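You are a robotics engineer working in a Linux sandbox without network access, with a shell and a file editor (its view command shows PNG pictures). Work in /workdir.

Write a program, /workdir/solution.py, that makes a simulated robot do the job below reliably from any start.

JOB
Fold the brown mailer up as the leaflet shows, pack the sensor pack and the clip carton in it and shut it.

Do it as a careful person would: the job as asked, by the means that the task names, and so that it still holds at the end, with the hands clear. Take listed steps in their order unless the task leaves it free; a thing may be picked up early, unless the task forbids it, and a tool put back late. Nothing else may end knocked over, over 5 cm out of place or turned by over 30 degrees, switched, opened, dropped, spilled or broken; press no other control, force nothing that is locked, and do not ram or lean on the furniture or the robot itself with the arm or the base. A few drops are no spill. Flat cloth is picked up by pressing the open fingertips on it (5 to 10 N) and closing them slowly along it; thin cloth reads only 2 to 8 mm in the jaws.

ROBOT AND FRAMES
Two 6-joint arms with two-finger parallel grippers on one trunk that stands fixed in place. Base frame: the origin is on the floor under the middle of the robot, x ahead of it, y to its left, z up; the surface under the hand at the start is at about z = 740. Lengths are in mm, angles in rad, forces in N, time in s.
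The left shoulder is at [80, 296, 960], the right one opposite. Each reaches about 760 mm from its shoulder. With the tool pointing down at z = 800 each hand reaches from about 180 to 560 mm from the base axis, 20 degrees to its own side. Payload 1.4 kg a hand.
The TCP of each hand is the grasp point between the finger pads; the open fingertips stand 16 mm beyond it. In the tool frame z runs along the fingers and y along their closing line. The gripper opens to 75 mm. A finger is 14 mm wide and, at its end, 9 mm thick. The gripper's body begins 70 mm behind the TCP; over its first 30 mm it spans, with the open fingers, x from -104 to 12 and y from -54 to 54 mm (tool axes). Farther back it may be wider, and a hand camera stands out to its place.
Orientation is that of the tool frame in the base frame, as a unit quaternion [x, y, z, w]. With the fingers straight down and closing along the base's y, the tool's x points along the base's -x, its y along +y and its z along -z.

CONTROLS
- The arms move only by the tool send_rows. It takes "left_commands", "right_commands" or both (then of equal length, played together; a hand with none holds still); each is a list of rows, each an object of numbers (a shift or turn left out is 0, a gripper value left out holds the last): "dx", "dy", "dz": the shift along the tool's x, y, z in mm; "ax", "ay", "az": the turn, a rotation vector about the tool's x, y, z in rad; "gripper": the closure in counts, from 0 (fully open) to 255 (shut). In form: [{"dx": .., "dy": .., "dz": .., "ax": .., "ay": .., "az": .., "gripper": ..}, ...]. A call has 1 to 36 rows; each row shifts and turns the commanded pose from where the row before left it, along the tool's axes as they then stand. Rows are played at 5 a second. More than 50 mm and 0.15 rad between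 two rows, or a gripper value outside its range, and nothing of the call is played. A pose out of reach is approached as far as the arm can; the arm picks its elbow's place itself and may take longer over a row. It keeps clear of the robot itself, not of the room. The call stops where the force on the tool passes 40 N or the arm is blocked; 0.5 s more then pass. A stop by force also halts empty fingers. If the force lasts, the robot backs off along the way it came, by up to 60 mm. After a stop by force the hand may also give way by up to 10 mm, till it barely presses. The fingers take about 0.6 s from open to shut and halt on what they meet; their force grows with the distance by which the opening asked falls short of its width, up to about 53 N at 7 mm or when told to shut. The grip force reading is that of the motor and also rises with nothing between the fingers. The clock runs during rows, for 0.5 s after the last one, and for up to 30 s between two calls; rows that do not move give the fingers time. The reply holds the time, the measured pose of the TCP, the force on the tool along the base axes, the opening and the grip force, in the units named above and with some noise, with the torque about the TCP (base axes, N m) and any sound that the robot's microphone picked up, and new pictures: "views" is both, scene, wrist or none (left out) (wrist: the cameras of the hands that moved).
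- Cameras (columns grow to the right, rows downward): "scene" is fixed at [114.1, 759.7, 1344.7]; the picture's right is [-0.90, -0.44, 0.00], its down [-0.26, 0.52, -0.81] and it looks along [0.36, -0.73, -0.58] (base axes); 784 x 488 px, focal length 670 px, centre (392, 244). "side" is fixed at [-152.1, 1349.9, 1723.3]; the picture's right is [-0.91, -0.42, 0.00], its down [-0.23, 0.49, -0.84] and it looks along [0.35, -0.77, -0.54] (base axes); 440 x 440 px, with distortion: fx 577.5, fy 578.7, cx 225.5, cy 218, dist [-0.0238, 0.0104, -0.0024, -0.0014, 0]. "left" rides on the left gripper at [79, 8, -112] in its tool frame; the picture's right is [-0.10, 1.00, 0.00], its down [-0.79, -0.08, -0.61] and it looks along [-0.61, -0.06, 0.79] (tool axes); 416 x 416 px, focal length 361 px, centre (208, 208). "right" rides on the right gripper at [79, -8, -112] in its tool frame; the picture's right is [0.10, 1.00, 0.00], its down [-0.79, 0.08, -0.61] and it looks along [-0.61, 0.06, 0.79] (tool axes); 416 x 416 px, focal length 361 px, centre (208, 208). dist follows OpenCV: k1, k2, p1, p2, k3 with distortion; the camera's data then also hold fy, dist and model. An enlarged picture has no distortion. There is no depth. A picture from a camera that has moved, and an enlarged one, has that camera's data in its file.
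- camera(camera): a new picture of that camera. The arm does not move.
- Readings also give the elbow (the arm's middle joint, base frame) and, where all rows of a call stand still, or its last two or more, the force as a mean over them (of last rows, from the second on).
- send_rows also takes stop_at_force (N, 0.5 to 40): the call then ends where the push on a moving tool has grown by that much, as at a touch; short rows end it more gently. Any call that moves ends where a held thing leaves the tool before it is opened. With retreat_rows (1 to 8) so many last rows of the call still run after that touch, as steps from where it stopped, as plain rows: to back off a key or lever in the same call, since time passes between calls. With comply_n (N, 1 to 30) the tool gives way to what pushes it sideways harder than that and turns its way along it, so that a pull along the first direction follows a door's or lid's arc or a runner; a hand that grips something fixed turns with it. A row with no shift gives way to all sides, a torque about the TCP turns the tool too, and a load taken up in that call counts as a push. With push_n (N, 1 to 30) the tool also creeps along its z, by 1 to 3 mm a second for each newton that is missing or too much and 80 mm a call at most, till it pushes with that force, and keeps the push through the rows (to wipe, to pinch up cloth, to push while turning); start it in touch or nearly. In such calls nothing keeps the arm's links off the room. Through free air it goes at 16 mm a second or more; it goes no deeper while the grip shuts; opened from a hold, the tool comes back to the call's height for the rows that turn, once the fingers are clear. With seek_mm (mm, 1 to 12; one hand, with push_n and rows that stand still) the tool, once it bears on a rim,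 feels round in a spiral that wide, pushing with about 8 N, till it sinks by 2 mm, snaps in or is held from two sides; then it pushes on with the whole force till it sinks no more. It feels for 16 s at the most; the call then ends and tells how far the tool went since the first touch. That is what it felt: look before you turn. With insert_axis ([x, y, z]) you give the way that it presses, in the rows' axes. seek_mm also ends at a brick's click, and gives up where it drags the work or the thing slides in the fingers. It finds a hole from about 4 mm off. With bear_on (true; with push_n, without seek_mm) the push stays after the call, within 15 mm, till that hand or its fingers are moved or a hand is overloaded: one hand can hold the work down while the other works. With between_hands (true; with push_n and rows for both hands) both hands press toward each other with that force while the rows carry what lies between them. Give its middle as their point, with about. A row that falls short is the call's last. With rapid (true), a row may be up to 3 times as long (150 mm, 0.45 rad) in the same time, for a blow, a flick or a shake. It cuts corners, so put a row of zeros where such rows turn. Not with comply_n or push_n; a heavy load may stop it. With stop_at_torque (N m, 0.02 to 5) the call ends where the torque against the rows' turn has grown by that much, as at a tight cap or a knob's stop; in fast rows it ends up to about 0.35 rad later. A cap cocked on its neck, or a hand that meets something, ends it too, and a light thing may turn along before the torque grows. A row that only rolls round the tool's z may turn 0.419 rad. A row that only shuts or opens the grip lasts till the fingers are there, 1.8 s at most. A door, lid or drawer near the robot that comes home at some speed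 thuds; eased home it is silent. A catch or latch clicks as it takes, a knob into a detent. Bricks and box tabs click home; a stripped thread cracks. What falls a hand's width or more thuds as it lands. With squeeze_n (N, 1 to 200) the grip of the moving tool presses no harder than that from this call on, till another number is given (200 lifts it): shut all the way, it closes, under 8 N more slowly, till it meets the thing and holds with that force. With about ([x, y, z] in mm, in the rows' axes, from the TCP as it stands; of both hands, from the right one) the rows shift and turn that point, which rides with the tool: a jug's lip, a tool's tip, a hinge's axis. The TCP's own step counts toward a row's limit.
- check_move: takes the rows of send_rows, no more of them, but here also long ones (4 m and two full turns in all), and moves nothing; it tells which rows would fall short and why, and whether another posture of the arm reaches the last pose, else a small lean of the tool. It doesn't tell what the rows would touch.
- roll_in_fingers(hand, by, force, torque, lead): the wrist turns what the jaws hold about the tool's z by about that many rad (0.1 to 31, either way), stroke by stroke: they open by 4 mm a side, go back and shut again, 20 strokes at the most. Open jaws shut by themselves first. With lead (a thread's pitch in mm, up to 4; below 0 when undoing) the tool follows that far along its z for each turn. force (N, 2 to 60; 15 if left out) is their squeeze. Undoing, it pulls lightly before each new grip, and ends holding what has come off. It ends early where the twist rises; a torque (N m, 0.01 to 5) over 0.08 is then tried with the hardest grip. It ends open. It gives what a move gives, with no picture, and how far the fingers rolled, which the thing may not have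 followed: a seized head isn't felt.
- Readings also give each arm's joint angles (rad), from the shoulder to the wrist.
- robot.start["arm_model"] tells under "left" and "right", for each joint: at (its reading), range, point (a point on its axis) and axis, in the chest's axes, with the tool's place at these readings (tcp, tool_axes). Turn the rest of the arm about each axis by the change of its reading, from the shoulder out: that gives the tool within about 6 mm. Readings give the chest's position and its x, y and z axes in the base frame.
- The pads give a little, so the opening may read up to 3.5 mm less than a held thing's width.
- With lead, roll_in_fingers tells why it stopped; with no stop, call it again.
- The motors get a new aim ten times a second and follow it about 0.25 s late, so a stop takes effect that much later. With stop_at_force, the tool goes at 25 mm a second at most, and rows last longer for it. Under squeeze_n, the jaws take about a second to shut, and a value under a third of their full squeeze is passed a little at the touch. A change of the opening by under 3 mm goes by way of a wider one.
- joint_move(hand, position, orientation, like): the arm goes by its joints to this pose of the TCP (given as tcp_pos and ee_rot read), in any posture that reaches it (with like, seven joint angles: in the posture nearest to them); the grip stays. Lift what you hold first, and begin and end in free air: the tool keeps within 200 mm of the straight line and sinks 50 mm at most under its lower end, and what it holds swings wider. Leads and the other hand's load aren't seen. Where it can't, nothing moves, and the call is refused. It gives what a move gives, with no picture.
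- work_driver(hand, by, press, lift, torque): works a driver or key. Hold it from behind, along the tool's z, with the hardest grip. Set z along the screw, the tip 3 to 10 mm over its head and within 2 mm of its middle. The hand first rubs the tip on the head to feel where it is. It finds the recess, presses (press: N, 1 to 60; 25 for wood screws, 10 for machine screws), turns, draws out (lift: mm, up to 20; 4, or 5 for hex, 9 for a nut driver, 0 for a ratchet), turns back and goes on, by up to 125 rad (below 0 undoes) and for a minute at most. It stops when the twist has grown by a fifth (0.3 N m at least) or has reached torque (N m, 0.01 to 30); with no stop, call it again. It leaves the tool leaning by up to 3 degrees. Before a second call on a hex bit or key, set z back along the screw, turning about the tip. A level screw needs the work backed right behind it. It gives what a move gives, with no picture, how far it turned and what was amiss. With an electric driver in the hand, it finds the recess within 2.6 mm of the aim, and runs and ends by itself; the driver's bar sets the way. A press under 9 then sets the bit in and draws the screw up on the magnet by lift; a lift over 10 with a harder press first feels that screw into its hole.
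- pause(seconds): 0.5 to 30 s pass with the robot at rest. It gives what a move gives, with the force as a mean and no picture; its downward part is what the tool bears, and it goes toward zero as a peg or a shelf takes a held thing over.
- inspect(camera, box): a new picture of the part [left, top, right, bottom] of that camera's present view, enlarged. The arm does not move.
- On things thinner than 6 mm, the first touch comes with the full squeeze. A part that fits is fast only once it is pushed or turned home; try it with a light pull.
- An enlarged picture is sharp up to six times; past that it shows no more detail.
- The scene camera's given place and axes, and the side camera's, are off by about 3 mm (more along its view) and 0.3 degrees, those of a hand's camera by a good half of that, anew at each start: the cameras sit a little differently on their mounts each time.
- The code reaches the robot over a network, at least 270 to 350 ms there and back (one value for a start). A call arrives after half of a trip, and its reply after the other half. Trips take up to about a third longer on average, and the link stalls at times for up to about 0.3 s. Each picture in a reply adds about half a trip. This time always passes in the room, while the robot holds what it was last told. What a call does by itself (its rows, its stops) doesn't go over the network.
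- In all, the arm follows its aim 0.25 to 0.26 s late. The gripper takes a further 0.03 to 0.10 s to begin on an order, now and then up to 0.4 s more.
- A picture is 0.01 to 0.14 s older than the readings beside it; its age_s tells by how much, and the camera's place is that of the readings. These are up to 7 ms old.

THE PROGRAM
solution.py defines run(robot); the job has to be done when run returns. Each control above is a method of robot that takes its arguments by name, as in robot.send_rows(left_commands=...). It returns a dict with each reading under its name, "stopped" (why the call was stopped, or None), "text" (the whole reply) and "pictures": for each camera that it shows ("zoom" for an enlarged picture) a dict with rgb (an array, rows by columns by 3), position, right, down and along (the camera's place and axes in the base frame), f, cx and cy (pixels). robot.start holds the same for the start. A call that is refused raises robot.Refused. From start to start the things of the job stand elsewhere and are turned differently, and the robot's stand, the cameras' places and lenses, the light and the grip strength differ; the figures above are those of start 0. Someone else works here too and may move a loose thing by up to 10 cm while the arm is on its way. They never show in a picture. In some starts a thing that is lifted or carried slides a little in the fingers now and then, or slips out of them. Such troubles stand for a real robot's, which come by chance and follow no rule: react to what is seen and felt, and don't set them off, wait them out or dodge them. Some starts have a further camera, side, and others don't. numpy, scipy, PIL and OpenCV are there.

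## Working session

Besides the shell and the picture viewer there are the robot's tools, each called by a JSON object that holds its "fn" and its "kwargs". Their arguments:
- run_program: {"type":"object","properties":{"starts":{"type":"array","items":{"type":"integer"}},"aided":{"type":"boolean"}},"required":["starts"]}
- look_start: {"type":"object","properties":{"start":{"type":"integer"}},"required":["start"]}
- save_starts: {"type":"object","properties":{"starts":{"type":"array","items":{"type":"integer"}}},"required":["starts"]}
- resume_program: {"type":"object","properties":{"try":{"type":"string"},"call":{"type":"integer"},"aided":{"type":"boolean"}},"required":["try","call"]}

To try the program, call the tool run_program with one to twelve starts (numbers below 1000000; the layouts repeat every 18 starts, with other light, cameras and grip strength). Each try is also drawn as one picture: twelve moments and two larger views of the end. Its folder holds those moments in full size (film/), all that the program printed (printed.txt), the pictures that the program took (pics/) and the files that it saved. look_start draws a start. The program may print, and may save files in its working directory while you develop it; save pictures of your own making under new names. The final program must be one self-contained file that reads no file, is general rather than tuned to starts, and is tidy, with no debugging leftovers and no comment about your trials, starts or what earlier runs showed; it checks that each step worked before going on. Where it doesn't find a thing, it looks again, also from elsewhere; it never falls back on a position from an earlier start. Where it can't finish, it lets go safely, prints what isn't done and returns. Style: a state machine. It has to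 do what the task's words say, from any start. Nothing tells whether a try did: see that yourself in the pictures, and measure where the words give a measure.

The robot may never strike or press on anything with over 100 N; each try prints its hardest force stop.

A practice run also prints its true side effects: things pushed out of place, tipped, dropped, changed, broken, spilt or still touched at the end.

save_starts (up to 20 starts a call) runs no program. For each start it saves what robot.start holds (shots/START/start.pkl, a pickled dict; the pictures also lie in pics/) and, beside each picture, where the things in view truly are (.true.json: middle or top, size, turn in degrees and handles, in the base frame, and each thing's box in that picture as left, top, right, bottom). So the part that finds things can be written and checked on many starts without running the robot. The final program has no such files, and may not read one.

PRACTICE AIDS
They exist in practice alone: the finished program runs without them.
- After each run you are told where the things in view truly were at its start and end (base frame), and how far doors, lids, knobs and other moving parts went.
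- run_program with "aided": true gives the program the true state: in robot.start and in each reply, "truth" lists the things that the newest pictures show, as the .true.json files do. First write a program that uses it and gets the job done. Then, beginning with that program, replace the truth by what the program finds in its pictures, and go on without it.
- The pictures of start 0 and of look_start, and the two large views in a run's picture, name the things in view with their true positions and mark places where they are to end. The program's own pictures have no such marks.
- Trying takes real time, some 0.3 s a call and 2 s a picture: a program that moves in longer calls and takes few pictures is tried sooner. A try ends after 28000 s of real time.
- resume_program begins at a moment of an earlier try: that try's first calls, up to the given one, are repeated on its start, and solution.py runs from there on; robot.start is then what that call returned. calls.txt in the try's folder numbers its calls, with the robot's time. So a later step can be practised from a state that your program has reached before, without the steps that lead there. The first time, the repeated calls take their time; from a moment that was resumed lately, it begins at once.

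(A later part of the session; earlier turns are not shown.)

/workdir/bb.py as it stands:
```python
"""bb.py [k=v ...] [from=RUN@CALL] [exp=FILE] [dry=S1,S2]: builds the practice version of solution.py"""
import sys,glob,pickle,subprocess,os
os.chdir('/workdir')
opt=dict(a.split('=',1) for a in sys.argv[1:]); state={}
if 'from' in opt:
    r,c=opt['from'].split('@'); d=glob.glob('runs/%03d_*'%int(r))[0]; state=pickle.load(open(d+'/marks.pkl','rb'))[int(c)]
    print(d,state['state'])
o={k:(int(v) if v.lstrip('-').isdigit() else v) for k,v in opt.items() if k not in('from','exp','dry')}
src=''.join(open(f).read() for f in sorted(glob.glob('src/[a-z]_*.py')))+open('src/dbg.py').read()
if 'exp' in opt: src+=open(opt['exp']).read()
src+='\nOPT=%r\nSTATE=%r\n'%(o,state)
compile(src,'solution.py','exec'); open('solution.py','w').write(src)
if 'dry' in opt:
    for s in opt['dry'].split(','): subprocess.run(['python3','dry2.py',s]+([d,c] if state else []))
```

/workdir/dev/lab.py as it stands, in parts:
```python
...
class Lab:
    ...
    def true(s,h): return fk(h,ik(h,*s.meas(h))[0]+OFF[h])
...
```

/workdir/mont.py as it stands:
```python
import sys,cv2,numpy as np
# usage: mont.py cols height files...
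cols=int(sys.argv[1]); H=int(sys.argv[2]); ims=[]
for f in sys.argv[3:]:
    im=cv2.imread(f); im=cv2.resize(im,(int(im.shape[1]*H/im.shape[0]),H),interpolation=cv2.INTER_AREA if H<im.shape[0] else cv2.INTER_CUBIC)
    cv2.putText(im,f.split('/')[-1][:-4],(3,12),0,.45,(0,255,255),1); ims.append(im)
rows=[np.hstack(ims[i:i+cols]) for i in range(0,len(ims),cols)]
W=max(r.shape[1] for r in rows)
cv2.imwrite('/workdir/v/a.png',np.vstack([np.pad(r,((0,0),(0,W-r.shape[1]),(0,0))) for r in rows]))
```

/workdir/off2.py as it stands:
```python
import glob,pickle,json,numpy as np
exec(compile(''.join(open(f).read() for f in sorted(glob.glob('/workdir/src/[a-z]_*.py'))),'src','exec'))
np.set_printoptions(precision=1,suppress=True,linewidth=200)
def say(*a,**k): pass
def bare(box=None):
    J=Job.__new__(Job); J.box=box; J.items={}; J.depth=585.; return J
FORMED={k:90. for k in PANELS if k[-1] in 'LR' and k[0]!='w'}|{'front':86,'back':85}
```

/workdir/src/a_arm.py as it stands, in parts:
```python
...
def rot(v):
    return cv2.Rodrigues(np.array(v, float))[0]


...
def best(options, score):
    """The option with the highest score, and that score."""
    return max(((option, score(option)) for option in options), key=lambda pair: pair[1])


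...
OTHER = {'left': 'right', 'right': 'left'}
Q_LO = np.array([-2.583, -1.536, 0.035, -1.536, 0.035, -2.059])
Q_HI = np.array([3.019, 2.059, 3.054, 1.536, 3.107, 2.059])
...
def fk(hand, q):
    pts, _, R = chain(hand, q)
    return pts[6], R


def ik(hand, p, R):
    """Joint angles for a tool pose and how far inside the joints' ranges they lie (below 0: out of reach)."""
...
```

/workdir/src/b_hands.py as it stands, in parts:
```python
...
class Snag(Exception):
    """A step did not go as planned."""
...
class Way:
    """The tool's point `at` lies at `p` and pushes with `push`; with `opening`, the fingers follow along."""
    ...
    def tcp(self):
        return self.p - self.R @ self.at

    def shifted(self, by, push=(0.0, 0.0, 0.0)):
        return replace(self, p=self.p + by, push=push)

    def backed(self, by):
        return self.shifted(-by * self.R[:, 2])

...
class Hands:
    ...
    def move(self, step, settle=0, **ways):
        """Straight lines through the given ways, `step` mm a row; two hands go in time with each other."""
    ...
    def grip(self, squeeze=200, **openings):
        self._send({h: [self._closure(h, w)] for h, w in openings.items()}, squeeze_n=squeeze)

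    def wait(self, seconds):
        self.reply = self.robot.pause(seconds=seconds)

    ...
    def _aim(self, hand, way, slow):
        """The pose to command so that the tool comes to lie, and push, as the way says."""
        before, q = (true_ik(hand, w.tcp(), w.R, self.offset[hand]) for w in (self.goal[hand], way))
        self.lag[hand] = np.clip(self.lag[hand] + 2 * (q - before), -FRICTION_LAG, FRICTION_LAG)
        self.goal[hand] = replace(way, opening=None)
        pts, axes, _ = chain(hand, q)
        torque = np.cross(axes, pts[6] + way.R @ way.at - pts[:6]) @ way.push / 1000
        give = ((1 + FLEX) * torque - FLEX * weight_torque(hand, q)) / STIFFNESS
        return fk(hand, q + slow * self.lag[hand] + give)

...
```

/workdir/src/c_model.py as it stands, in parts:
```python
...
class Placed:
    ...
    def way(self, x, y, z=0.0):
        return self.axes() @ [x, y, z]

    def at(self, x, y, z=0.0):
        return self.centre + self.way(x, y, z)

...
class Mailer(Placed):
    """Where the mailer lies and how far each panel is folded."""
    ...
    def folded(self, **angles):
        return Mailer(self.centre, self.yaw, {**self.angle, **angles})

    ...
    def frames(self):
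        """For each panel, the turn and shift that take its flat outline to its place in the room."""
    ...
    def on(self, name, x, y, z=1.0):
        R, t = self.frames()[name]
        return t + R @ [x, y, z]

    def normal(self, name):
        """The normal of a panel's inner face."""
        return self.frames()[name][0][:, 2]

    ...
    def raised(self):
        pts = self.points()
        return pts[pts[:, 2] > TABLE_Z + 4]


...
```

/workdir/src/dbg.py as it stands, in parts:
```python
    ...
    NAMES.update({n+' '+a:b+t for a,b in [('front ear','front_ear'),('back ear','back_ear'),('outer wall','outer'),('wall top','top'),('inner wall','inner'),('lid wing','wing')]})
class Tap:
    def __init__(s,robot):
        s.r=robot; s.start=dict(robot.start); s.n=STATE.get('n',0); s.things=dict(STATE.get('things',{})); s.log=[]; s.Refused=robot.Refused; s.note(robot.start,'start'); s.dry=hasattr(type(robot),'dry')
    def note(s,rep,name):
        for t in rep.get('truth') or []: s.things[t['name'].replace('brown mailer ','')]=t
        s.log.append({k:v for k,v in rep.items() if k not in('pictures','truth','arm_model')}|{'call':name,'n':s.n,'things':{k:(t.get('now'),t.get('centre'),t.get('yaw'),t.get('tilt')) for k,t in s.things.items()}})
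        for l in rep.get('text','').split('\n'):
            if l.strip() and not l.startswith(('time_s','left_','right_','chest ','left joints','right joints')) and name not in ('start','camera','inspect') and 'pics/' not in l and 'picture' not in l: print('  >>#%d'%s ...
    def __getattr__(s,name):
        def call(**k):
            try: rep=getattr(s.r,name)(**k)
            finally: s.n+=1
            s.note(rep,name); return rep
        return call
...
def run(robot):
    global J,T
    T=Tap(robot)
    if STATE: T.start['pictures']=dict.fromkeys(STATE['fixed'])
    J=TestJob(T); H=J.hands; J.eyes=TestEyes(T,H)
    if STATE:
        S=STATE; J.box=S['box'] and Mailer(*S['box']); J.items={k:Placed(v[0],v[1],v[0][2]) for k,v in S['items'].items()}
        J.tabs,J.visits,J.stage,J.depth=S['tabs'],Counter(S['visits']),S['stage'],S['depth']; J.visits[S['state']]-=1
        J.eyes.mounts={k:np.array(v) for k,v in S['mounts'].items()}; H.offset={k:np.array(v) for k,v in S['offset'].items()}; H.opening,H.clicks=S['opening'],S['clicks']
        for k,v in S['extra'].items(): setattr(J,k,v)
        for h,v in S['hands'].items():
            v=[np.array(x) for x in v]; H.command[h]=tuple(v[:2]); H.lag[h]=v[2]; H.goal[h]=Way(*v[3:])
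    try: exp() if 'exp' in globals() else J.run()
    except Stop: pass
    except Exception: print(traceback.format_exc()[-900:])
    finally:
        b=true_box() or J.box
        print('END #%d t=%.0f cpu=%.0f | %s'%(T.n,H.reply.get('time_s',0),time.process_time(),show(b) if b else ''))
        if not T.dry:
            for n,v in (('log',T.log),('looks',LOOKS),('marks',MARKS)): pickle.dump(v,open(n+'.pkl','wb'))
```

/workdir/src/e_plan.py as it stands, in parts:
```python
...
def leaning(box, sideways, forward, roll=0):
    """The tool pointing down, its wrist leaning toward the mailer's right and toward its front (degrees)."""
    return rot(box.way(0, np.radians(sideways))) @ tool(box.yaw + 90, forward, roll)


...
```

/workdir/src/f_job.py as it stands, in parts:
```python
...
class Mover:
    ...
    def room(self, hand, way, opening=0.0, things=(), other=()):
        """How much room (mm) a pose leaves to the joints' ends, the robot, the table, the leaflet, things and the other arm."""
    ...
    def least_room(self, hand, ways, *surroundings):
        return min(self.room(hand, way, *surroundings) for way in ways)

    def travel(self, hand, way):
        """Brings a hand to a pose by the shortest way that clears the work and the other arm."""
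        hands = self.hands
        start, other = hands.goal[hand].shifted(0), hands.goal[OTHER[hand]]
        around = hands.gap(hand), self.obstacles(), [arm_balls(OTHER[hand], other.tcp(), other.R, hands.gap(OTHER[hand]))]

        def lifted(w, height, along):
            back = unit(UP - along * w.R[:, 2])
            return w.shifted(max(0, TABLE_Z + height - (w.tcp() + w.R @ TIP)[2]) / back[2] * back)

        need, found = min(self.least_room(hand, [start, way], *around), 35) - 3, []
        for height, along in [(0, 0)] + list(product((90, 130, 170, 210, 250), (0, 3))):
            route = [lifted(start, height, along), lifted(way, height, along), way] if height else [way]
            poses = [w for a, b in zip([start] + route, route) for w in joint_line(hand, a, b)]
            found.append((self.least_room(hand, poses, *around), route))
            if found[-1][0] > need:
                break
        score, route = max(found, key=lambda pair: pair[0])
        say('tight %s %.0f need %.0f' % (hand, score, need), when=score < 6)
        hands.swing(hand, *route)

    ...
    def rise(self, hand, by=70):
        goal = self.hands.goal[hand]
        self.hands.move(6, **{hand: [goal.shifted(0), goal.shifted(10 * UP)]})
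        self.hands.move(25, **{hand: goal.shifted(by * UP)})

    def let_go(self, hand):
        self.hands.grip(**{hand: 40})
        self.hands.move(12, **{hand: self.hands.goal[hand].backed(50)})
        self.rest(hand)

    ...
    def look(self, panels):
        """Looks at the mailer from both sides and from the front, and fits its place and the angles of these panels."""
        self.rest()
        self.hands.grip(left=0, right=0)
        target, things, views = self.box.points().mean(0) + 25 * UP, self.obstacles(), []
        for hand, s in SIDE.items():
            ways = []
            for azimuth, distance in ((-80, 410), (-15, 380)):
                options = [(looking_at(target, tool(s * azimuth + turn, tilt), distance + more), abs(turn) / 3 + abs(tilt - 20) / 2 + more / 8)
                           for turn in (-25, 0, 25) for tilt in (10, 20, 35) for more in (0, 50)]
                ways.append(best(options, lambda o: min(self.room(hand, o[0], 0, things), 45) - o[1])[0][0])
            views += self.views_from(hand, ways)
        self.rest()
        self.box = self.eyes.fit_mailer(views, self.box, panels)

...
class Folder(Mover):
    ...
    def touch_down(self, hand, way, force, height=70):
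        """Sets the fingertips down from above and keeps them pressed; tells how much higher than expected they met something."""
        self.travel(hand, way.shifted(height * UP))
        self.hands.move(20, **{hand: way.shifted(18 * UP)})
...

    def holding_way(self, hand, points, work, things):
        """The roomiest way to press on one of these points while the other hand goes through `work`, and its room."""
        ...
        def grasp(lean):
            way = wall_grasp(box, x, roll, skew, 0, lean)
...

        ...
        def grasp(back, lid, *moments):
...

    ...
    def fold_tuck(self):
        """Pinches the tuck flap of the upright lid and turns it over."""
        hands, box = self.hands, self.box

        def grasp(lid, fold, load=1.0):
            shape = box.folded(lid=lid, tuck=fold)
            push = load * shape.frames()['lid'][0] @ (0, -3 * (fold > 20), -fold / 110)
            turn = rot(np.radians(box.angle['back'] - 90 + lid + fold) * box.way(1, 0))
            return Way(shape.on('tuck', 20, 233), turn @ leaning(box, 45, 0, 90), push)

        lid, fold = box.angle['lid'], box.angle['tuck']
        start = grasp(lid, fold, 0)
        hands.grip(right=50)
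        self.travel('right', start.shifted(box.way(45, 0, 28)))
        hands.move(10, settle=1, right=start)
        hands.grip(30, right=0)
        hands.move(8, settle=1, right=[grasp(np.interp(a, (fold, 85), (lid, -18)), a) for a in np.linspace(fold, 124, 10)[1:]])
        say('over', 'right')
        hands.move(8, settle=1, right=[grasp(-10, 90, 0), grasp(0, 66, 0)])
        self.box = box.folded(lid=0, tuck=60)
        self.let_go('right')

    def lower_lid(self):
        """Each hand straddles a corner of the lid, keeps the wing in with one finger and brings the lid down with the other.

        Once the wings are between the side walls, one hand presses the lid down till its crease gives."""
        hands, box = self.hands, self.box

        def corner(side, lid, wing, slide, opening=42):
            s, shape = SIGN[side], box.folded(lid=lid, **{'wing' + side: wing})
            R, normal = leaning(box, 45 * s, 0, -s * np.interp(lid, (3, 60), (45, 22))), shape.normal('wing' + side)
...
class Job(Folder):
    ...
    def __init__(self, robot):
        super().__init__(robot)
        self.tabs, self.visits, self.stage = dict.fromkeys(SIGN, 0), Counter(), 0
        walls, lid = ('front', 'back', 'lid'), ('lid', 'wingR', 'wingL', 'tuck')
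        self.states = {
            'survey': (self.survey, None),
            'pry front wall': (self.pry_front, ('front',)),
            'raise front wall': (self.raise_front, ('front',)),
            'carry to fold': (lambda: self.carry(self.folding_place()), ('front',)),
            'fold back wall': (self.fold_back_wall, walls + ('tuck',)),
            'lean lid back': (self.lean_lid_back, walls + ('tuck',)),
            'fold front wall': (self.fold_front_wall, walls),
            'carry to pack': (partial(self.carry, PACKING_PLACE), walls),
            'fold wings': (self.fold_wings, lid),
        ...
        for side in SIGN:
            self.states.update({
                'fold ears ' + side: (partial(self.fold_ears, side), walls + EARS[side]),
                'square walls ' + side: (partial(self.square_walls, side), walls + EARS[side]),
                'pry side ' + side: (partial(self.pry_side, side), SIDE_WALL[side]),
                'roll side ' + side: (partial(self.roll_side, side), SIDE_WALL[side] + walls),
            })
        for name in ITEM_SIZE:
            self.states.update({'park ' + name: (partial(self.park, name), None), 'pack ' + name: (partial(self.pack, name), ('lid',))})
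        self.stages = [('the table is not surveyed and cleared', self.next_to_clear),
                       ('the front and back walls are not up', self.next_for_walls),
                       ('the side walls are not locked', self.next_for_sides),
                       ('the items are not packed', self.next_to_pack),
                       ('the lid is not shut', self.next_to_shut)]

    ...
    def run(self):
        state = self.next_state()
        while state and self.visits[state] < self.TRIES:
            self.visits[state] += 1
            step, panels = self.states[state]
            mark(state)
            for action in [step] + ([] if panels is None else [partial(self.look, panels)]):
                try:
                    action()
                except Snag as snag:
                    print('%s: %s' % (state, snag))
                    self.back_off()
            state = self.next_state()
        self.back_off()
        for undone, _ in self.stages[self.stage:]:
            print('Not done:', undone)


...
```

```bash
cd /workdir && cat > /tmp/a.py <<'E'
exec(open('/workdir/off2.py').read())
for cx,cy in ((420,0),(402,0)):
 for rest in (-44,-25):
  box=Mailer((cx,cy),-90).folded(**FORMED,lid=rest); J=bare(box); J.depth=585
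  for side in (30,45,60,70,80,90):
    for roll in (90,-90):
      out=[]
      for lid,fold in ((rest,0),(rest,45),(rest,70),(rest,85),(rest,95),(rest,105),(rest,120)):
        shape=box.folded(lid=lid,tuck=fold)
        turn = rot(np.radians(box.angle['back'] - 90 + lid + fold) * box.way(1, 0))
        w=Way(shape.on('tuck', 30, 233), turn @ leaning(box, side, 0, roll))
        out.append(J.room('right',w))
      if min(out)>-30: print(cx,rest,side,roll,np.array(out), np.degrees(ik('right',w.tcp(),w.R)[0]))
E
python3 /tmp/a.py; python3 - <<'E'
import json,glob
for s in (3,10,17):
  for f in glob.glob(f'/workdir/shots/{s}/pics/*scene.true.json'):
    print(s,[t['name'] for t in json.load(open(f))['things'] if 'mailer' not in t['name']])
E
python3 mont.py 2 400 shots/3/pics/000_scene.png shots/10/pics/000_scene.png
```

```text
420 -44 90 90 [-26.1  33.2  13.7   0.8  -5.8 -10.4 -13.5] [ 11.3  57.5 104.7 -72.1  11.3 -71. ]
420 -25 80 90 [ 1.  66.5 52.7 47.6 45.8 45.4 23.8] [ 14.5  51.4 121.1 -82.6  24.5 -90. ]
420 -25 90 90 [34.5 38.8 31.2 23.3 20.5 19.8 22.7] [ 12.1  53.9 113.5 -77.4  12.1 -90. ]
402 -44 90 90 [-8.1 36.1 31.7 18.8 12.2  7.6  4.5] [ 11.7  55.5 109.9 -75.5  11.7 -71. ]
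402 -25 60 -90 [ 1.7 34.3 55.8 73.3 86.4 93.3 25.3] [ 13.2  51.6 120.6 -82.2  43.2  90. ]
402 -25 80 90 [20.6 70.6 70.7 65.6 63.8 62.3  9.6] [ 15.2  50.1 125.7 -85.8  25.2 -90. ]
402 -25 90 90 [36.1 40.7 43.5 41.3 38.5 37.8 32. ] [ 12.6  52.3 118.4 -80.7  12.6 -90. ]
3 ['sensor pack', 'clip carton']
10 ['sensor pack', 'clip carton']
17 ['sensor pack', 'clip carton']
```

View /workdir/v/a.png

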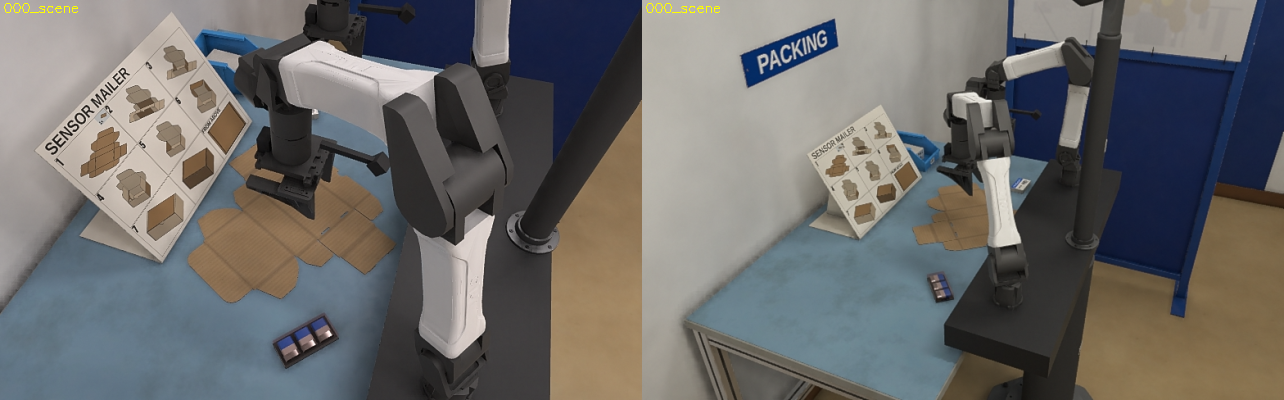

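```bash
cd /workdir && python3 - <<'E'
import re
p='src/f_job.py'; s=open(p).read()
a=s.index("        def grasp(lid, fold, load=1.0):"); b=s.index("    def lower_lid")
s=s[:a]+'''        def grasp(lid, fold, lean, roll, load=1.0):
            shape = box.folded(lid=lid, tuck=fold)
            push = load * shape.frames()['lid'][0] @ (0, -2.5 * (fold > 20), -fold / 110)
            turn = rot(np.radians(box.angle['back'] - 90 + lid + fold) * box.way(1, 0))
            return Way(shape.on('tuck', 20 + (lean - 45) / 3, 233), turn @ leaning(box, lean, 0, roll), push)

        lid, fold = box.angle['lid'], box.angle['tuck']
        marks = [(np.interp(a, (fold, 85), (lid, -18)), a) for a in np.linspace(fold, 110, 10)]
        turn, _ = best(product((45, 55, 65, 75, 85), (90, -90)),
                       lambda turn: min(self.least_room('right', [grasp(*m, *turn) for m in marks]), 25) - turn[0] / 10)
        start = grasp(lid, fold, *turn, 0)
        hands.grip(right=50)
        self.travel('right', start.backed(55))
        hands.move(10, settle=1, right=start)
        hands.grip(30, right=0)
        hands.move(8, settle=1, right=[grasp(*m, *turn) for m in marks[1:]])
        say('over %s %s' % turn, 'right')
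        hands.wait(10)
        hands.move(8, settle=1, right=[grasp(-10, 88, *turn, 0), grasp(0, 66, *turn, 0)])
        self.box = box.folded(lid=0, tuck=60)
        self.let_go('right')

'''+s[b:]
s=s.replace("(self.survey, None)","(self.survey, ())").replace("(partial(self.park, name), None)","(partial(self.park, name), ())")
s=s.replace("for action in [step] + ([] if panels is None else [partial(self.look, panels)]):","for action in (step, partial(self.look, panels)):")
s=s.replace('''        """Looks at the mailer from both sides and from the front, and fits its place and the angles of these panels."""
''','''        """Looks at the mailer from both sides and from the front, and fits its place and the angles of these panels."""
        if not self.box:
            return
''')
open(p,'w').write(s)
p='src/b_hands.py'; s=open(p).read()
s=s.replace("return fk(hand, q + slow * self.lag[hand] + give)","return fk(hand, np.clip(q + slow * self.lag[hand] + give, Q_LO + 0.02, Q_HI - 0.02))")
open(p,'w').write(s)
E
(python3 bb.py truth=1 dry=17,0,2 > /tmp/d1.txt 2>&1 &) ; sleep 3; for s in 1 3 4; do python3 dry2.py $s; done > /tmp/d2.txt 2>&1; sleep 5; cat /tmp/d1.txt /tmp/d2.txt
```

```text
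== dry 17
@134 PRY FRONT WALL
  #134 holder -27  
@655 PRESS LID
END #672 t=0 cpu=51 | 387,68,-149 
== dry 0
@655 PRESS LID
END #672 t=0 cpu=48 | 487,204,-165 
== dry 2
@626 PRESS LID
END #643 t=0 cpu=50 | 440,150,-114 
== dry 1
@674 PRESS LID
END #691 t=0 cpu=51 | 537,-11,106 
== dry 3
@134 PRY FRONT WALL
  #134 holder -11  
  #134 holder -18  
@160 RAISE FRONT WALL
  #160 holder -18  
@655 PRESS LID
END #672 t=0 cpu=54 | 380,-37,-27 
== dry 4
@134 PRY FRONT WALL
  #134 holder -9  
  #134 holder -3  
@160 RAISE FRONT WALL
  #160 holder -3  
@655 PRESS LID
END #672 t=0 cpu=51 | 412,8,-53 
```

{"fn": "run_program", "kwargs": {"starts": [17], "aided": true}}

```text
start 17: the program ran to its end; ended at 2591 s after 878 calls; force stops 8, the hardest at 40 N; side effects: none; picture: runs/058_start17/film.png
truly, at the start (base frame, mm): brown mailer middle [387.0, 68.0, 741.0], turned -149.0 degrees; sensor pack middle [382.0, 270.0, 748.0], turned -12.0 degrees; brown mailer inside top [389.0, 65.0, 742.0], turned -149.0 degrees; clip carton middle [284.0, -147.0, 748.0], turned -23.0 degrees; brown mailer front wall middle [344.0, 138.0, 741.0], turned to 0.0 degrees (shut 90.0, open 0.0); brown mailer right inner wall middle [236.0, -24.0, 741.0], turned to 0.0 degrees (shut 90.0, open 0.0); brown mailer right wall top middle [262.0, -8.0, 741.0], turned to 0.0 degrees (shut 90.0, open 0.0); brown mailer right front ear middle [254.0, 82.0, 741.0], turned to -0.0 degrees (shut 90.0, open 0.0); brown mailer right back ear middle [338.0, -56.0, 741.0], turned to 0.0 degrees (shut 90.0, open 0.0); brown mailer right outer wall middle [289.0, 8.0, 741.0], turned to -0.0 degrees (shut 90.0, open 0.0); brown mailer left front ear middle [436.0, 193.0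, 741.0], turned to -0.0 degrees (shut 90.0, open 0.0); brown mailer right lid wing middle [389.0, -125.0, 741.0], turned to 0.0 degrees (shut 90.0, open 0.0); brown mailer back wall middle [430.0, -2.0, 741.0], turned to -0.0 degrees (shut 90.0, open 0.0); brown mailer left outer wall middle [485.0, 128.0, 741.0], turned to -0.0 degrees (shut 90.0, open 0.0); brown mailer lid middle [472.0, -72.0, 741.0], turned to -0.0 degrees (shut 90.0, open 0.0); brown mailer left wall top middle [512.0, 144.0, 741.0], turned to 0.0 degrees (shut 90.0, open 0.0)
truly, at the end (base frame, mm): brown mailer middle [509.0, -42.0, 741.0], turned -87.0 degrees; sensor pack middle [535.0, -42.0, 750.0], turned -86.0 degrees; clip carton middle [537.0, -39.0, 767.0], turned 93.0 degrees; brown mailer right front ear middle [484.0, -127.0, 768.0], turned to 89.5 degrees (shut 90.0, open 0.0); brown mailer right lid wing middle [507.0, -120.0, 803.0], turned to 88.3 degrees (shut 90.0, open 0.0); brown mailer right wall top middle [513.0, -125.0, 799.0], turned to 95.3 degrees (shut 90.0, open 0.0); brown mailer tuck flap middle [442.0, -46.0, 838.0], turned to 43.6 degrees (shut 90.0, open 0.0); brown mailer right outer wall middle [514.0, -128.0, 770.0], turned to 89.6 degrees (shut 90.0, open 0.0); brown mailer right inner wall middle [513.0, -123.0, 770.0], turned to 84.0 degrees (shut 90.0, open 0.0); brown mailer right back ear middle [543.0, -124.0, 768.0], turned to 89.5 degrees (shut 90.0, open 0.0); brown mailer front wall middle [455.0, -45.0, 770.0], turned to 90.6 degrees (shut 90.0, open 0.0); brown mailer lid middle [514.0, -42.0, 822.0], turned to 62.4 degrees (shut 90.0, open 0.0); brown mailer left front ear middle [474.0, 40.0, 768.0], turned to 89.5 degrees (shut 90.0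, open 0.0); brown mailer left wall top middle [504.0, 42.0, 799.0], turned to 93.9 degrees (shut 90.0, open 0.0); brown mailer left lid wing middle [499.0, 36.0, 803.0], turned to 88.3 degrees (shut 90.0, open 0.0); brown mailer left outer wall middle [504.0, 44.0, 770.0], turned to 89.6 degrees (shut 90.0, open 0.0)
truly, parts that move: brown mailer front wall turns from 90 (shut) to 0 (open) degrees: 0 at the start, -31.4 to 146.1 on the way, 90.6 at the end; brown mailer right inner wall turns from 90 (shut) to 0 (open) degrees: 0 at the start, 0 to 106.6 on the way, 84 at the end; brown mailer right wall top turns from 90 (shut) to 0 (open) degrees: 0 at the start, 0 to 95.7 on the way, 95.3 at the end; brown mailer right front ear turns from 90 (shut) to 0 (open) degrees: -0 at the start, -10.5 to 162.8 on the way, 89.5 at the end; brown mailer right back ear turns from 90 (shut) to 0 (open) degrees: 0 at the start, -36.4 to 163.3 on the way, 89.5 at the end; brown mailer right outer wall turns from 90 (shut) to 0 (open) degrees: -0 at the start, -3.1 to 90.3 on the way, 89.6 at the end; brown mailer left front ear turns from 90 (shut) to 0 (open) degrees: -0 at the start, -10.5 to 163.8 on the way, 89.5 at the end; brown mailer right lid wing turns from 90 (shut) to 0 (open) degrees: 0 at the start, -4.6 to 125.9 on the way, 88.3 at the end
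topped: stopped in row 5 (left hand): the force on the tool passed its limit at 40 N (the readings are from after the stop); the commanded pose is now the measured one
  #850 tight left 1 need -127  
  >>#851 stops so far: 6, the hardest at 40 N
  >>#852 stops so far: 6, the hardest at 40 N
  >>#853 stops so far: 6, the hardest at 40 N
  >>#854 stops so far: 6, the hardest at 40 N
  >>#855 stops so far: 6, the hardest at 40 N
  >>#856 stops so far: 6, the hardest at 40 N
  >>#857 stops so far: 6, the hardest at 40 N
  >>#858 stops so far: 6, the hardest at 40 N
  >>#859 stops so far: 6, the hardest at 40 N
  >>#860 stops so far: 6, the hardest at 40 N
  >>#861 stops so far: 6, the hardest at 40 N
  >>#862 stops so far: 6, the hardest at 40 N
@862 TUCK IN t=2544 | 508,-29,-86 f=90 b=91 lid=68 tuck=43 tR=95 iR=84 wR=88 tL=94 iL=85 wL=88
  #862 tight left -262 need -265  
  >>#863 stops so far: 6, the hardest at 40 N
  >>#864 stops so far: 7, the hardest at 40 N
  >>#864 stopped in row 8 (left hand): the force on the tool passed its limit at 40 N (the readings are from after the stop); the commanded pose is now the measured one
tuck in: the arm was stopped: stopped in row 8 (left hand): the force on the tool passed its limit at 40 N (the readings are from after the stop); the commanded pose is now the measured one
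  >>#865 stops so far: 7, the hardest at 40 N
  >>#866 stops so far: 8, the hardest at 40 N
  >>#866 stopped in row 5 (left hand): the force on the tool passed its limit at 40 N (the readings are from after the stop); the commanded pose is now the measured one
backing off: the arm was stopped: stopped in row 5 (left hand): the force on the tool passed its limit at 40 N (the readings are from after the stop); the commanded pose is now the measured one
  #866 tight left 1 need -125  
  >>#867 stops so far: 8, the hardest at 40 N
  >>#868 stops so far: 8, the hardest at 40 N
  >>#869 stops so far: 8, the hardest at 40 N
  >>#870 stops so far: 8, the hardest at 40 N
  >>#871 stops so far: 8, the hardest at 40 N
  >>#872 stops so far: 8, the hardest at 40 N
  >>#873 stops so far: 8, the hardest at 40 N
  >>#874 stops so far: 8, the hardest at 40 N
  >>#875 stops so far: 8, the hardest at 40 N
  >>#876 stops so far: 8, the hardest at 40 N
  >>#877 stops so far: 8, the hardest at 40 N
  >>#878 stops so far: 8, the hardest at 40 N
Not done: the lid is not shut
END #878 t=2591 cpu=61 | 509,-42,-87 f=91 b=91 lid=62 tuck=44 tR=95 iR=84 wR=88 tL=94 iL=85 wL=88
```

```bash
cd /workdir && python3 - <<'E'
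p='src/dbg.py'; s=open(p).read()
s=s.replace("'elbow'","'elbow'").replace("'left joints','right joints'))","'left joints','right joints','stops so far'))")
s=s.replace("class Tap:","""_print=print; OUT=[]
def print(*a):
    OUT.append(' '.join(map(str,a)))
    if T.dry: _print(*a)
class Tap:""")
s=s.replace("s.Refused=robot.Refused; s.note(robot.start,'start'); s.dry=hasattr(type(robot),'dry')","s.Refused=robot.Refused; s.dry=hasattr(type(robot),'dry'); s.note(robot.start,'start')")
s=s.replace("""        if not T.dry:
""","""        if not T.dry:
            open('dbg.txt','w').write('\\n'.join(OUT)+'\\n'); _print(OUT[-1][:150])
""")
open(p,'w').write(s)
E
cat > sh.sh <<'E'
#!/bin/bash
# sh.sh RUN [FROM TO] : debug text of a run
d=$(ls -d /workdir/runs/$(printf %03d $1)_*); f=$d/dbg.txt; [ -f $f ] || f=$d/printed.txt
grep -v 'stops so far' $f | sed 's/ (the readings are from.*//; s/the force on the tool passed its limit/FORCE/; s/ t=[0-9]* |/ |/; s/  */ /g; s/\[ /[/g' | awk -v a=${2:-0} -v b=${3:-99999} '{if(match($0,/[#@][0-9]+/)) n=substr($0,RSTART+1,RLENGTH-1)+0; if(n>=a&&n<=b)print}' | cut -c1-${W:-150}
E
chmod +x sh.sh; ./sh.sh 58 0 830
```

```text
@0 SURVEY | 387,68,-149 
 cal 0.75 err [-1.3 -0.4] 0.4
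 cal 0.71 err [-1.6 -0.3] 0.4
 #56 quality 0.71 
@76 PARK SENSOR PACK | 387,68,-149 
 #79 pick left 0 25 
 #84 held [-97.2 -178.9 -0.4] err[2.5 -3.2 -2.9] F[-0.4 0.7 0.1] g0 | 387,68,-149 
park sensor pack: the fingers missed the sensor pack
@98 PARK SENSOR PACK | 387,68,-149 
 #101 pick left 0 25 
 #106 held [-181.7 -173.1 0.1] err[2.1 -1.2 -2.4] F[-0.5 0.8 0.5] g49 | 387,68,-149 
@127 PARK CLIP CARTON | 387,68,-149 
 #130 pick right 0 24 
 #135 held [200.7 129.4 0.2] err[1.7 -1.8 -2.3] F[-0.7 -0.4 0.2] g45 | 387,68,-149 
@156 PRY FRONT WALL | 387,68,-149 
 #156 plan left -35 [-18, 90, 0] 31 52 
 #156 holder -27 
 #156 plan right 55 [-18, 90, 0] 30 -27 
 #156 plan left -35 [35, 90, 0] 33 40 
 #163 edge -1.0 [-32.1 -111.9 -0.7] err[2.9 -0.6 0.2] F[-0.3 -6.3 3.1] g0 | 387,68,-149 
 #165 pried [-32.8 -90.4 43. ] err[2.2 -1.4 -1.6] F[2.7 -7.5 1.7] g0 | 387,68,-149 f=49
@182 RAISE FRONT WALL | 387,68,-149 f=21
 #182 plan left -35 [35, 90, 0] 33 40 
 #188 118 [-29.6 -30.3 40.3] err[5.4 4.3 1.8] F[1.9 -2.9 1.7] g0 | 387,68,-149 f=121
@205 CARRY TO FOLD | 387,68,-149 f=63
 #205 carry left [-40, 180, 0] 11.9 
 #210 pinched [-40.4 -54.4 32.6] err[-0.2 1.3 1.6] F[0.6 -0.9 1.6] g1 | 388,66,-149 f=88 z743.0 t1
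@225 FOLD BACK WALL | 393,131,-180 f=63
 #230 pinched [-0.9 -53. 32.3] err[-0.9 3.5 1.3] F[-0. -1.7 0.6] g2 | 393,128,-180 f=88 z742.0 t1
 #234 95 [-0.6 5.1 137.7] err[-0.6 -4.8 0.2] F[-0.9 -2.2 6.8] g2 | 393,76,-180 f=8 b=89 z794.0 t89
 #239 148 [-0.4 57.9 91.1] err[-0.4 1.9 6.2] F[-0.5 1.4 7.1] g2 | 393,30,-180 f=-31 b=143 lid=3 oR=-3 oL=-2 z774.0 t146
@257 LEAN LID BACK | 390,129,-180 f=54 b=69
 #264 tuck [-2.5 116.5 166.6] err[-2.5 -1.4 1.1] F[0.1 0.4 0.3] g1 | 390,129,-180 f=54 b=70 tuck=-2
 #266 down [-1.4 28.5 146.2] err[-1.4 -3.1 9.4] F[1.4 2. 6.7] g1 | 390,128,-180 f=54 b=152 lid=-74 tuck=-4 beL=-31
@285 FOLD FRONT WALL | 390,128,-180 f=54 b=83 lid=-41 beR=-18 beL=-18
 #296 front [-33.5 -31. 15. ] err[1.5 -9.9 -5.8] F[-0.9 -3.2 6.1] g0 | 390,128,-180 f=145 b=83 lid=-41 feR=-7 beR=-18 feL=-7 beL=-18
@311 CARRY TO PACK | 388,94,174 f=87 b=81 lid=-41 beR=-18 beL=-18
 #311 carry left [-40, 180, 0] 10.5 
 #316 pinched [-37.7 -53.6 31.5] err[1.2 0.8 0.5] F[3.7 -0.6 -0.2] g2 | 389,93,174 f=88 b=80 lid=-41 beR=-18 beL=-18 z742.0 t1
@331 CARRY TO PACK | 420,8,-100 f=87 b=78 lid=-41 beR=-18 beL=-18
 #331 carry left [-40, 0, 0] 11.9 
 #336 pinched [-43. -56. 32.9] err[-0.4 -0.1 1.9] F[-2.1 -4.1 0.5] g2 | 422,5,-100 f=87 b=78 lid=-41 beR=-18 beL=-17 z744.0 t3
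@351 FOLD EARS R | 424,-1,-91 f=87 b=78 lid=-41 beR=-18 beL=-19
 #358 ear [52.4 45.3 18.4] err[-3.3 4. 2.3] F[0.7 -0.8 0.6] g0 | 424,-1,-90 f=84 b=77 lid=-45 beR=163 beL=-18
 #363 ear [54.1 -50.7 14.5] err[-0.1 -7.5 -1.6] F[1. 2. -0.1] g0 | 424,-1,-90 f=74 b=77 lid=-45 feR=163 beR=86 beL=-18
@380 FOLD EARS L | 424,-1,-90 f=74 b=77 lid=-45 feR=85 beR=85 beL=-18
 #387 ear [-54.5 45.7 18.2] err[1.2 4.5 2.1] F[-1.4 -2. -0.2] g0 | 424,-1,-91 f=74 b=68 lid=-45 feR=85 beR=85 beL=159
 #392 ear [-54.1 -52.3 15. ] err[0.1 -9.1 -1. ] F[-0.5 1.2 -0.3] g0 | 424,-1,-91 f=76 b=68 lid=-45 feR=85 beR=85 feL=164 beL=84
@409 SQUARE WALLS R | 424,-1,-91 f=76 b=68 lid=-46 feR=85 beR=85 feL=86 beL=84
 #411 back [89.4 10.5 44.9] err[3. -3.8 -1.7] F[-0.3 0.8 3. ] g0 | 424,-1,-91 f=76 b=92 lid=-48 feR=85 beR=82 feL=86 beL=84
 #415 front [86.3 -13.4 45.7] err[-0.3 0.9 -0.9] F[0.8 -0.8 2.2] g0 | 424,-1,-91 f=92 b=83 lid=-46 feR=87 beR=82 feL=86 beL=84
@429 PRY SIDE R | 424,-1,-91 f=87 b=83 lid=-46 feR=85 beR=82 feL=86 beL=84
 #436 edge -0.5 [203.8 -2.6 -0.1] err[-1.2 -2.6 0.2] F[5.6 0.5 2.1] g0 | 424,-1,-91 f=87 b=83 lid=-46 feR=85 beR=82 feL=86 beL=84
 #438 pried [179.3 -2.6 48.5] err[4.2 -2.6 -0.7] F[1.9 -0.8 1.4] g0 | 424,-1,-91 f=87 b=83 lid=-46 feR=85 beR=82 tR=38 iR=17 feL=86 beL=84
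@455 ROLL SIDE R | 424,-1,-91 f=87 b=83 lid=-46 feR=85 beR=82 tR=15 iR=3 feL=86 beL=84
 #462 up [39.1 -4.6 53.4] err[2.4 0.4 -2.6] F[0.4 -1.3 1. ] g56 | 424,-1,-91 f=86 b=82 lid=-46 feR=90 beR=92 oR=90 tR=75 iR=24 feL=86 beL=84
 #466 over [56.3 -4.9 27.8] err[-2.5 0.1 -1.1] F[-0.5 -0.9 1.6] g32 | 424,3,-91 f=86 b=83 lid=-45 feR=89 beR=91 oR=89 tR=88 iR=54 feL=85 beL=83
 #468 squeezed [85.3 -5. 25.7] err[-3.7 2.8 3.7] F[-0.2 0.2 0.1] g6 | 424,10,-91 f=86 b=84 lid=-44 tR=74 iR=107 feL=85 beL=83 z742.0 t1
 >>#470 heard: click, click
@487 PRY SIDE L | 423,8,-91 f=86 b=84 lid=-44 feL=85 beL=83
 #494 edge -1.5 [-201.6 -0.6 -1.2] err[3.4 -0.6 0.3] F[-5.8 -1.7 4.4] g0 | 423,8,-91 f=86 b=84 lid=-44 tR=87 feL=85 beL=83
 #496 pried [-178.5 -1.2 47.5] err[-2.3 -1.1 -0.7] F[-2.9 -1.6 1.1] g0 | 423,7,-91 f=86 b=84 lid=-44 tR=87 feL=85 beL=83 tL=21 iL=35
@513 ROLL SIDE L | 423,7,-91 f=86 b=84 lid=-44 tR=87 feL=85 beL=83 tL=6 iL=13
 #520 up [-39.7 -7.8 53.7] err[-3. -2.8 -2.4] F[-0.3 -0.9 0.9] g56 | 423,7,-91 f=86 b=84 lid=-44 tR=87 feL=90 beL=90 oL=90 tL=54 iL=46
 #524 over [-55.6 -9.3 28.3] err[1.2 -4.2 -0.5] F[0.6 0.4 1.1] g32 | 423,5,-91 f=86 b=84 lid=-43 tR=87 feL=90 beL=90 oL=90 tL=89 iL=52
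 #526 squeezed [-85.4 -11.6 24.1] err[0.5 -2. 2.1] F[1.1 0.3 -0.1] g5 | 423,-1,-92 f=86 b=84 lid=-43 tR=87 tL=73 iL=107 z744.0 t2
 >>#528 heard: click, click
@545 PACK SENSOR PACK | 423,-4,-91 f=86 b=84 lid=-43 tR=87 tL=87
 #548 pick left 0 13 
 #553 held [-413.9 -21.9 0.1] err[-0.2 -3.7 -2.4] F[-0.8 2.5 0.5] g49 | 423,-4,-91 f=86 b=84 lid=-43 tR=87 tL=87
@575 PACK CLIP CARTON | 424,-5,-92 f=86 b=84 lid=-43 tR=87 tL=87
 #578 pick right 15 22 
 #583 held [402.4 -2.3 0.9] err[-1.8 -3.4 -1.6] F[-0.3 -0.4 -0.1] g45 | 424,-5,-92 f=86 b=84 lid=-43 tR=87 tL=87
@604 FOLD WINGS | 424,-5,-92 f=86 b=84 lid=-43 tR=87 tL=87
 #610 wings [-65.9 3.8 98.9] err[3.3 -1.2 0.5] F[-2.2 -0.3 0.7] g0 | 398,-3,-93 f=86 b=84 lid=28 tR=87 wR=112 tL=87 wL=112
@625 FOLD TUCK | 399,-2,-93 f=86 b=84 lid=-5 tR=87 wR=62 tL=87 wL=61
 #630 over 85 90 [34.8 30.8 162.5] err[-7. -15.6 7.2] F[1.7 -4.4 7.4] g1 | 437,2,-90 f=86 b=84 lid=28 tuck=72 tR=94 iR=86 wR=61 wL=60 z753.0 t11
@646 FOLD TUCK | 446,-4,-94 f=86 b=84 tuck=39 tR=94 iR=86 wR=49 wL=60
 #651 over 45 -90 [29.8 45.5 164.5] err[-5.2 -7.4 8.9] F[2.8 -4.7 8.5] g2 | 477,6,-91 f=86 b=84 lid=29 tuck=79 tR=96 iR=84 wR=53 tL=94 wL=60 z764.0 t1
@667 LOWER LID | 481,-1,-93 f=86 b=85 lid=5 tuck=44 tR=96 iR=84 wR=62 tL=93 iL=86 wL=60
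 #669 tight left -116 need -119 
 #672 lowered [-64.3 -18.9 79.4] err[7.3 -0.4 4.1] F[-0.1 0.6 0.6] g42 | 478,-3,-93 f=86 b=85 lid=56 tuck=44 tR=96 iR=84 wR=119 tL=93 iL=86 wL=112
 #682 pressed [-28.9 -18. 66.1] err[0.5 -2.9 -5.1] F[0.7 1.8 0.6] g0 | 478,-2,-92 f=86 b=85 lid=89 tuck=43 tR=96 iR=84 wR=89 tL=93 iL=86 wL=89
@697 TUCK IN | 478,-2,-92 f=86 b=85 lid=63 tuck=43 tR=96 iR=84 wR=88 tL=93 iL=86 wL=88
 #697 tight left -231 need -234 
 >>#699 stopped in row 8 (left hand): FORCE at 40 N
tuck in: the arm was stopped: stopped in row 8 (left hand): FORCE at 40 N
 >>#701 stopped in row 5 (left hand): FORCE at 40 N
backing off: the arm was stopped: stopped in row 5 (left hand): FORCE at 40 N
 #701 tight left 1 need -127 
@713 FOLD TUCK | 478,-3,-92 f=86 b=89 lid=63 tuck=35 tR=96 iR=84 wR=88 tL=93 iL=86 wL=88
 #714 tight right -128 need -131 
 #718 over 85 -90 [70.5 36.3 144.6] err[2.1 -4.1 -12.9] F[0.6 -0.3 0. ] g1 | 518,34,-97 f=86 b=89 lid=55 tuck=74 tR=96 iR=84 wR=88 tL=93 iL=86 wL=88 z
@734 FOLD TUCK | 520,28,-95 f=86 b=88 lid=31 tuck=38 tR=96 iR=84 wR=83 tL=93 iL=86 wL=84
 #739 over 45 90 [16.8 62.9 153.1] err[-2.9 -3.3 -4.4] F[2.9 -3.8 4.3] g1 | 527,27,-95 f=90 b=88 lid=30 tuck=92 tR=96 iR=84 wR=83 tL=93 iL=86 wL=83 z7
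@755 LOWER LID | 505,9,-86 f=90 b=88 lid=25 tuck=43 tR=96 iR=84 wR=51 tL=93 iL=86 wL=64
 #756 tight right -121 need -124 
 #760 lowered [-65.3 -25.2 76.3] err[5.2 0.7 5.4] F[-0.4 0.7 0.5] g43 | 505,8,-86 f=90 b=88 lid=56 tuck=43 tR=96 iR=84 wR=122 tL=94 iL=86 wL=111
 #770 pressed [-30.1 -20.4 62. ] err[-1.1 2.4 -4.9] F[-0.3 2.4 1.3] g0 | 505,8,-86 f=90 b=88 lid=89 tuck=43 tR=95 iR=84 wR=89 tL=94 iL=86 wL=88
@785 TUCK IN | 505,8,-86 f=90 b=88 lid=62 tuck=43 tR=95 iR=84 wR=88 tL=94 iL=86 wL=88
 #785 tight left -236 need -239 
 >>#787 stopped in row 8 (left hand): FORCE at 40 N
tuck in: the arm was stopped: stopped in row 8 (left hand): FORCE at 40 N
 #789 tight left 1 need -141 
@801 TUCK IN | 506,-7,-86 f=90 b=91 lid=63 tuck=43 tR=95 iR=84 wR=88 tL=94 iL=86 wL=88
 #801 tight left -243 need -246 
 #806 over [-12. -24.8 94.9] err[-0.1 21.6 13.4] F[1. -1.7 -0.5] g0 | 506,-19,-86 f=90 b=91 lid=87 tuck=43 tR=95 iR=84 wR=89 tL=94 iL=86 wL=89
 #807 in [-14.5 -25.2 65.7] err[-2.5 23.5 14.3] F[0.3 -0.7 1.3] g0 | 506,-19,-86 f=90 b=91 lid=87 tuck=43 tR=95 iR=84 wR=89 tL=94 iL=85 wL=89
 #809 tight left 1 need -244 
@822 TUCK IN | 502,-15,-85 f=90 b=91 lid=62 tuck=44 tR=95 iR=84 wR=88 tL=94 iL=85 wL=88
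 #822 tight left -230 need -233 
 #827 over [-18.1 -25. 92.2] err[-2. 22.9 10.7] F[0.8 -1.7 -0.6] g0 | 504,-31,-85 f=90 b=91 lid=87 tuck=44 tR=95 iR=84 wR=89 tL=94 iL=85 wL=89
 #828 in [-19.5 -25.7 65.5] err[-3.4 24.4 14. ] F[0.3 0.3 1.3] g0 | 504,-31,-85 f=90 b=91 lid=87 tuck=44 tR=95 iR=84 wR=89 tL=94 iL=85 wL=89
 >>#829 stopped in row 3 (left hand): FORCE at 40 N
tuck in: the arm was stopped: stopped in row 3 (left hand): FORCE at 40 N
```

```bash
cd /workdir && python3 - <<'E'
p='src/f_job.py'; s=open(p).read()
a=s.index('''        """Pinches the tuck flap of the upright lid and turns it over."""'''); b=s.index("    def lower_lid")
s=s[:a]+'''        """Pinches the tuck flap of the upright lid and turns it over, while the other hand holds the box down by its load."""
        hands, box = self.hands, self.box

        def grasp(lid, fold, lean, roll, load=1.0):
            shape = box.folded(lid=lid, tuck=fold)
            turn = rot(np.radians(box.angle['back'] - 90 + lid + fold) * box.way(1, 0))
            return Way(shape.on('tuck', 20 + (lean - 45) / 3, 233), turn @ leaning(box, lean, 0, roll), -load * fold / 90 * shape.normal('lid'))

        lid, fold = box.angle['lid'], box.angle['tuck']
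        marks = [(np.interp(a, (fold, 85), (lid, -28)), a) for a in np.linspace(fold, 114, 10)]
        turn, _ = best(product((45, 55, 65), (90, -90)), lambda turn: min(self.least_room('right', [grasp(*m, *turn) for m in marks]), 25) - turn[0] / 10)
        start, ways = grasp(lid, fold, *turn, 0), [grasp(*m, *turn) for m in marks[1:]]
        points = [box.at(x, -8, 36) for x in (-20, 0)]
        self.touch_down('left', self.holding_way('left', points, [start] + ways[::2], self.box.raised())[0], 7)
        hands.grip(right=50)
        self.travel('right', start.backed(55))
        hands.move(10, settle=1, right=start)
        hands.grip(30, right=0)
        hands.move(8, settle=1, right=ways)
        say('over %s %s' % turn, 'right')
        hands.wait(10)
        hands.move(8, settle=1, right=[grasp(-14, 88, *turn, 0), grasp(0, 66, *turn, 0)])
        self.box = box.folded(lid=0, tuck=60)
        self.let_go('right')
        self.rise('left', 60)

'''+s[b:]
s=s.replace('''        hands = self.hands
        start, other = hands.goal[hand].shifted(0), hands.goal[OTHER[hand]]
''','''        hands = self.hands
        if ik(hand, way.tcp(), way.R)[1] < -0.1:
            raise Snag('the %s hand cannot reach there' % hand)
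        start, other = hands.goal[hand].shifted(0), hands.goal[OTHER[hand]]
''')
open(p,'w').write(s)
E
python3 bb.py truth=1 from=58@625 dry=17; grep -v '^  >>' v/dry17.txt | head -5
```

```text
== dry 17
@625 FOLD TUCK
  #625 holder 12  
@703 PRESS LID
END #720 t=1790 cpu=9 | 399,-2,-93 f=86 b=84 lid=-5 tR=87 wR=62 tL=87 wL=61
runs/058_start17 fold tuck
@625 FOLD TUCK t=1790 | 399,-2,-93 f=86 b=84 lid=-5 tR=87 wR=62 tL=87 wL=61
  #625 holder 12  
  #633 over 45 90 [ 25.5 103.4 139.2] err[ 5.5  1.  -8.9] F[-0.8 -0.4 -0.1] g0 | 399,-2,-93 f=86 b=84 lid=-5 tR=87 wR=62 tL=87 wL=61
@652 LOWER LID t=1790 | 399,-2,-93 f=86 b=84 lid=-5 tR=87 wR=62 tL=87 wL=61
  #657 lowered [-63.9 -23.5  74.5] err[ 5.5 -3.3 -1.9] F[0.6 1.2 0.1] g42 | 399,-2,-93 f=86 b=84 lid=-5 tR=87 wR=62 tL=87 wL=61
```

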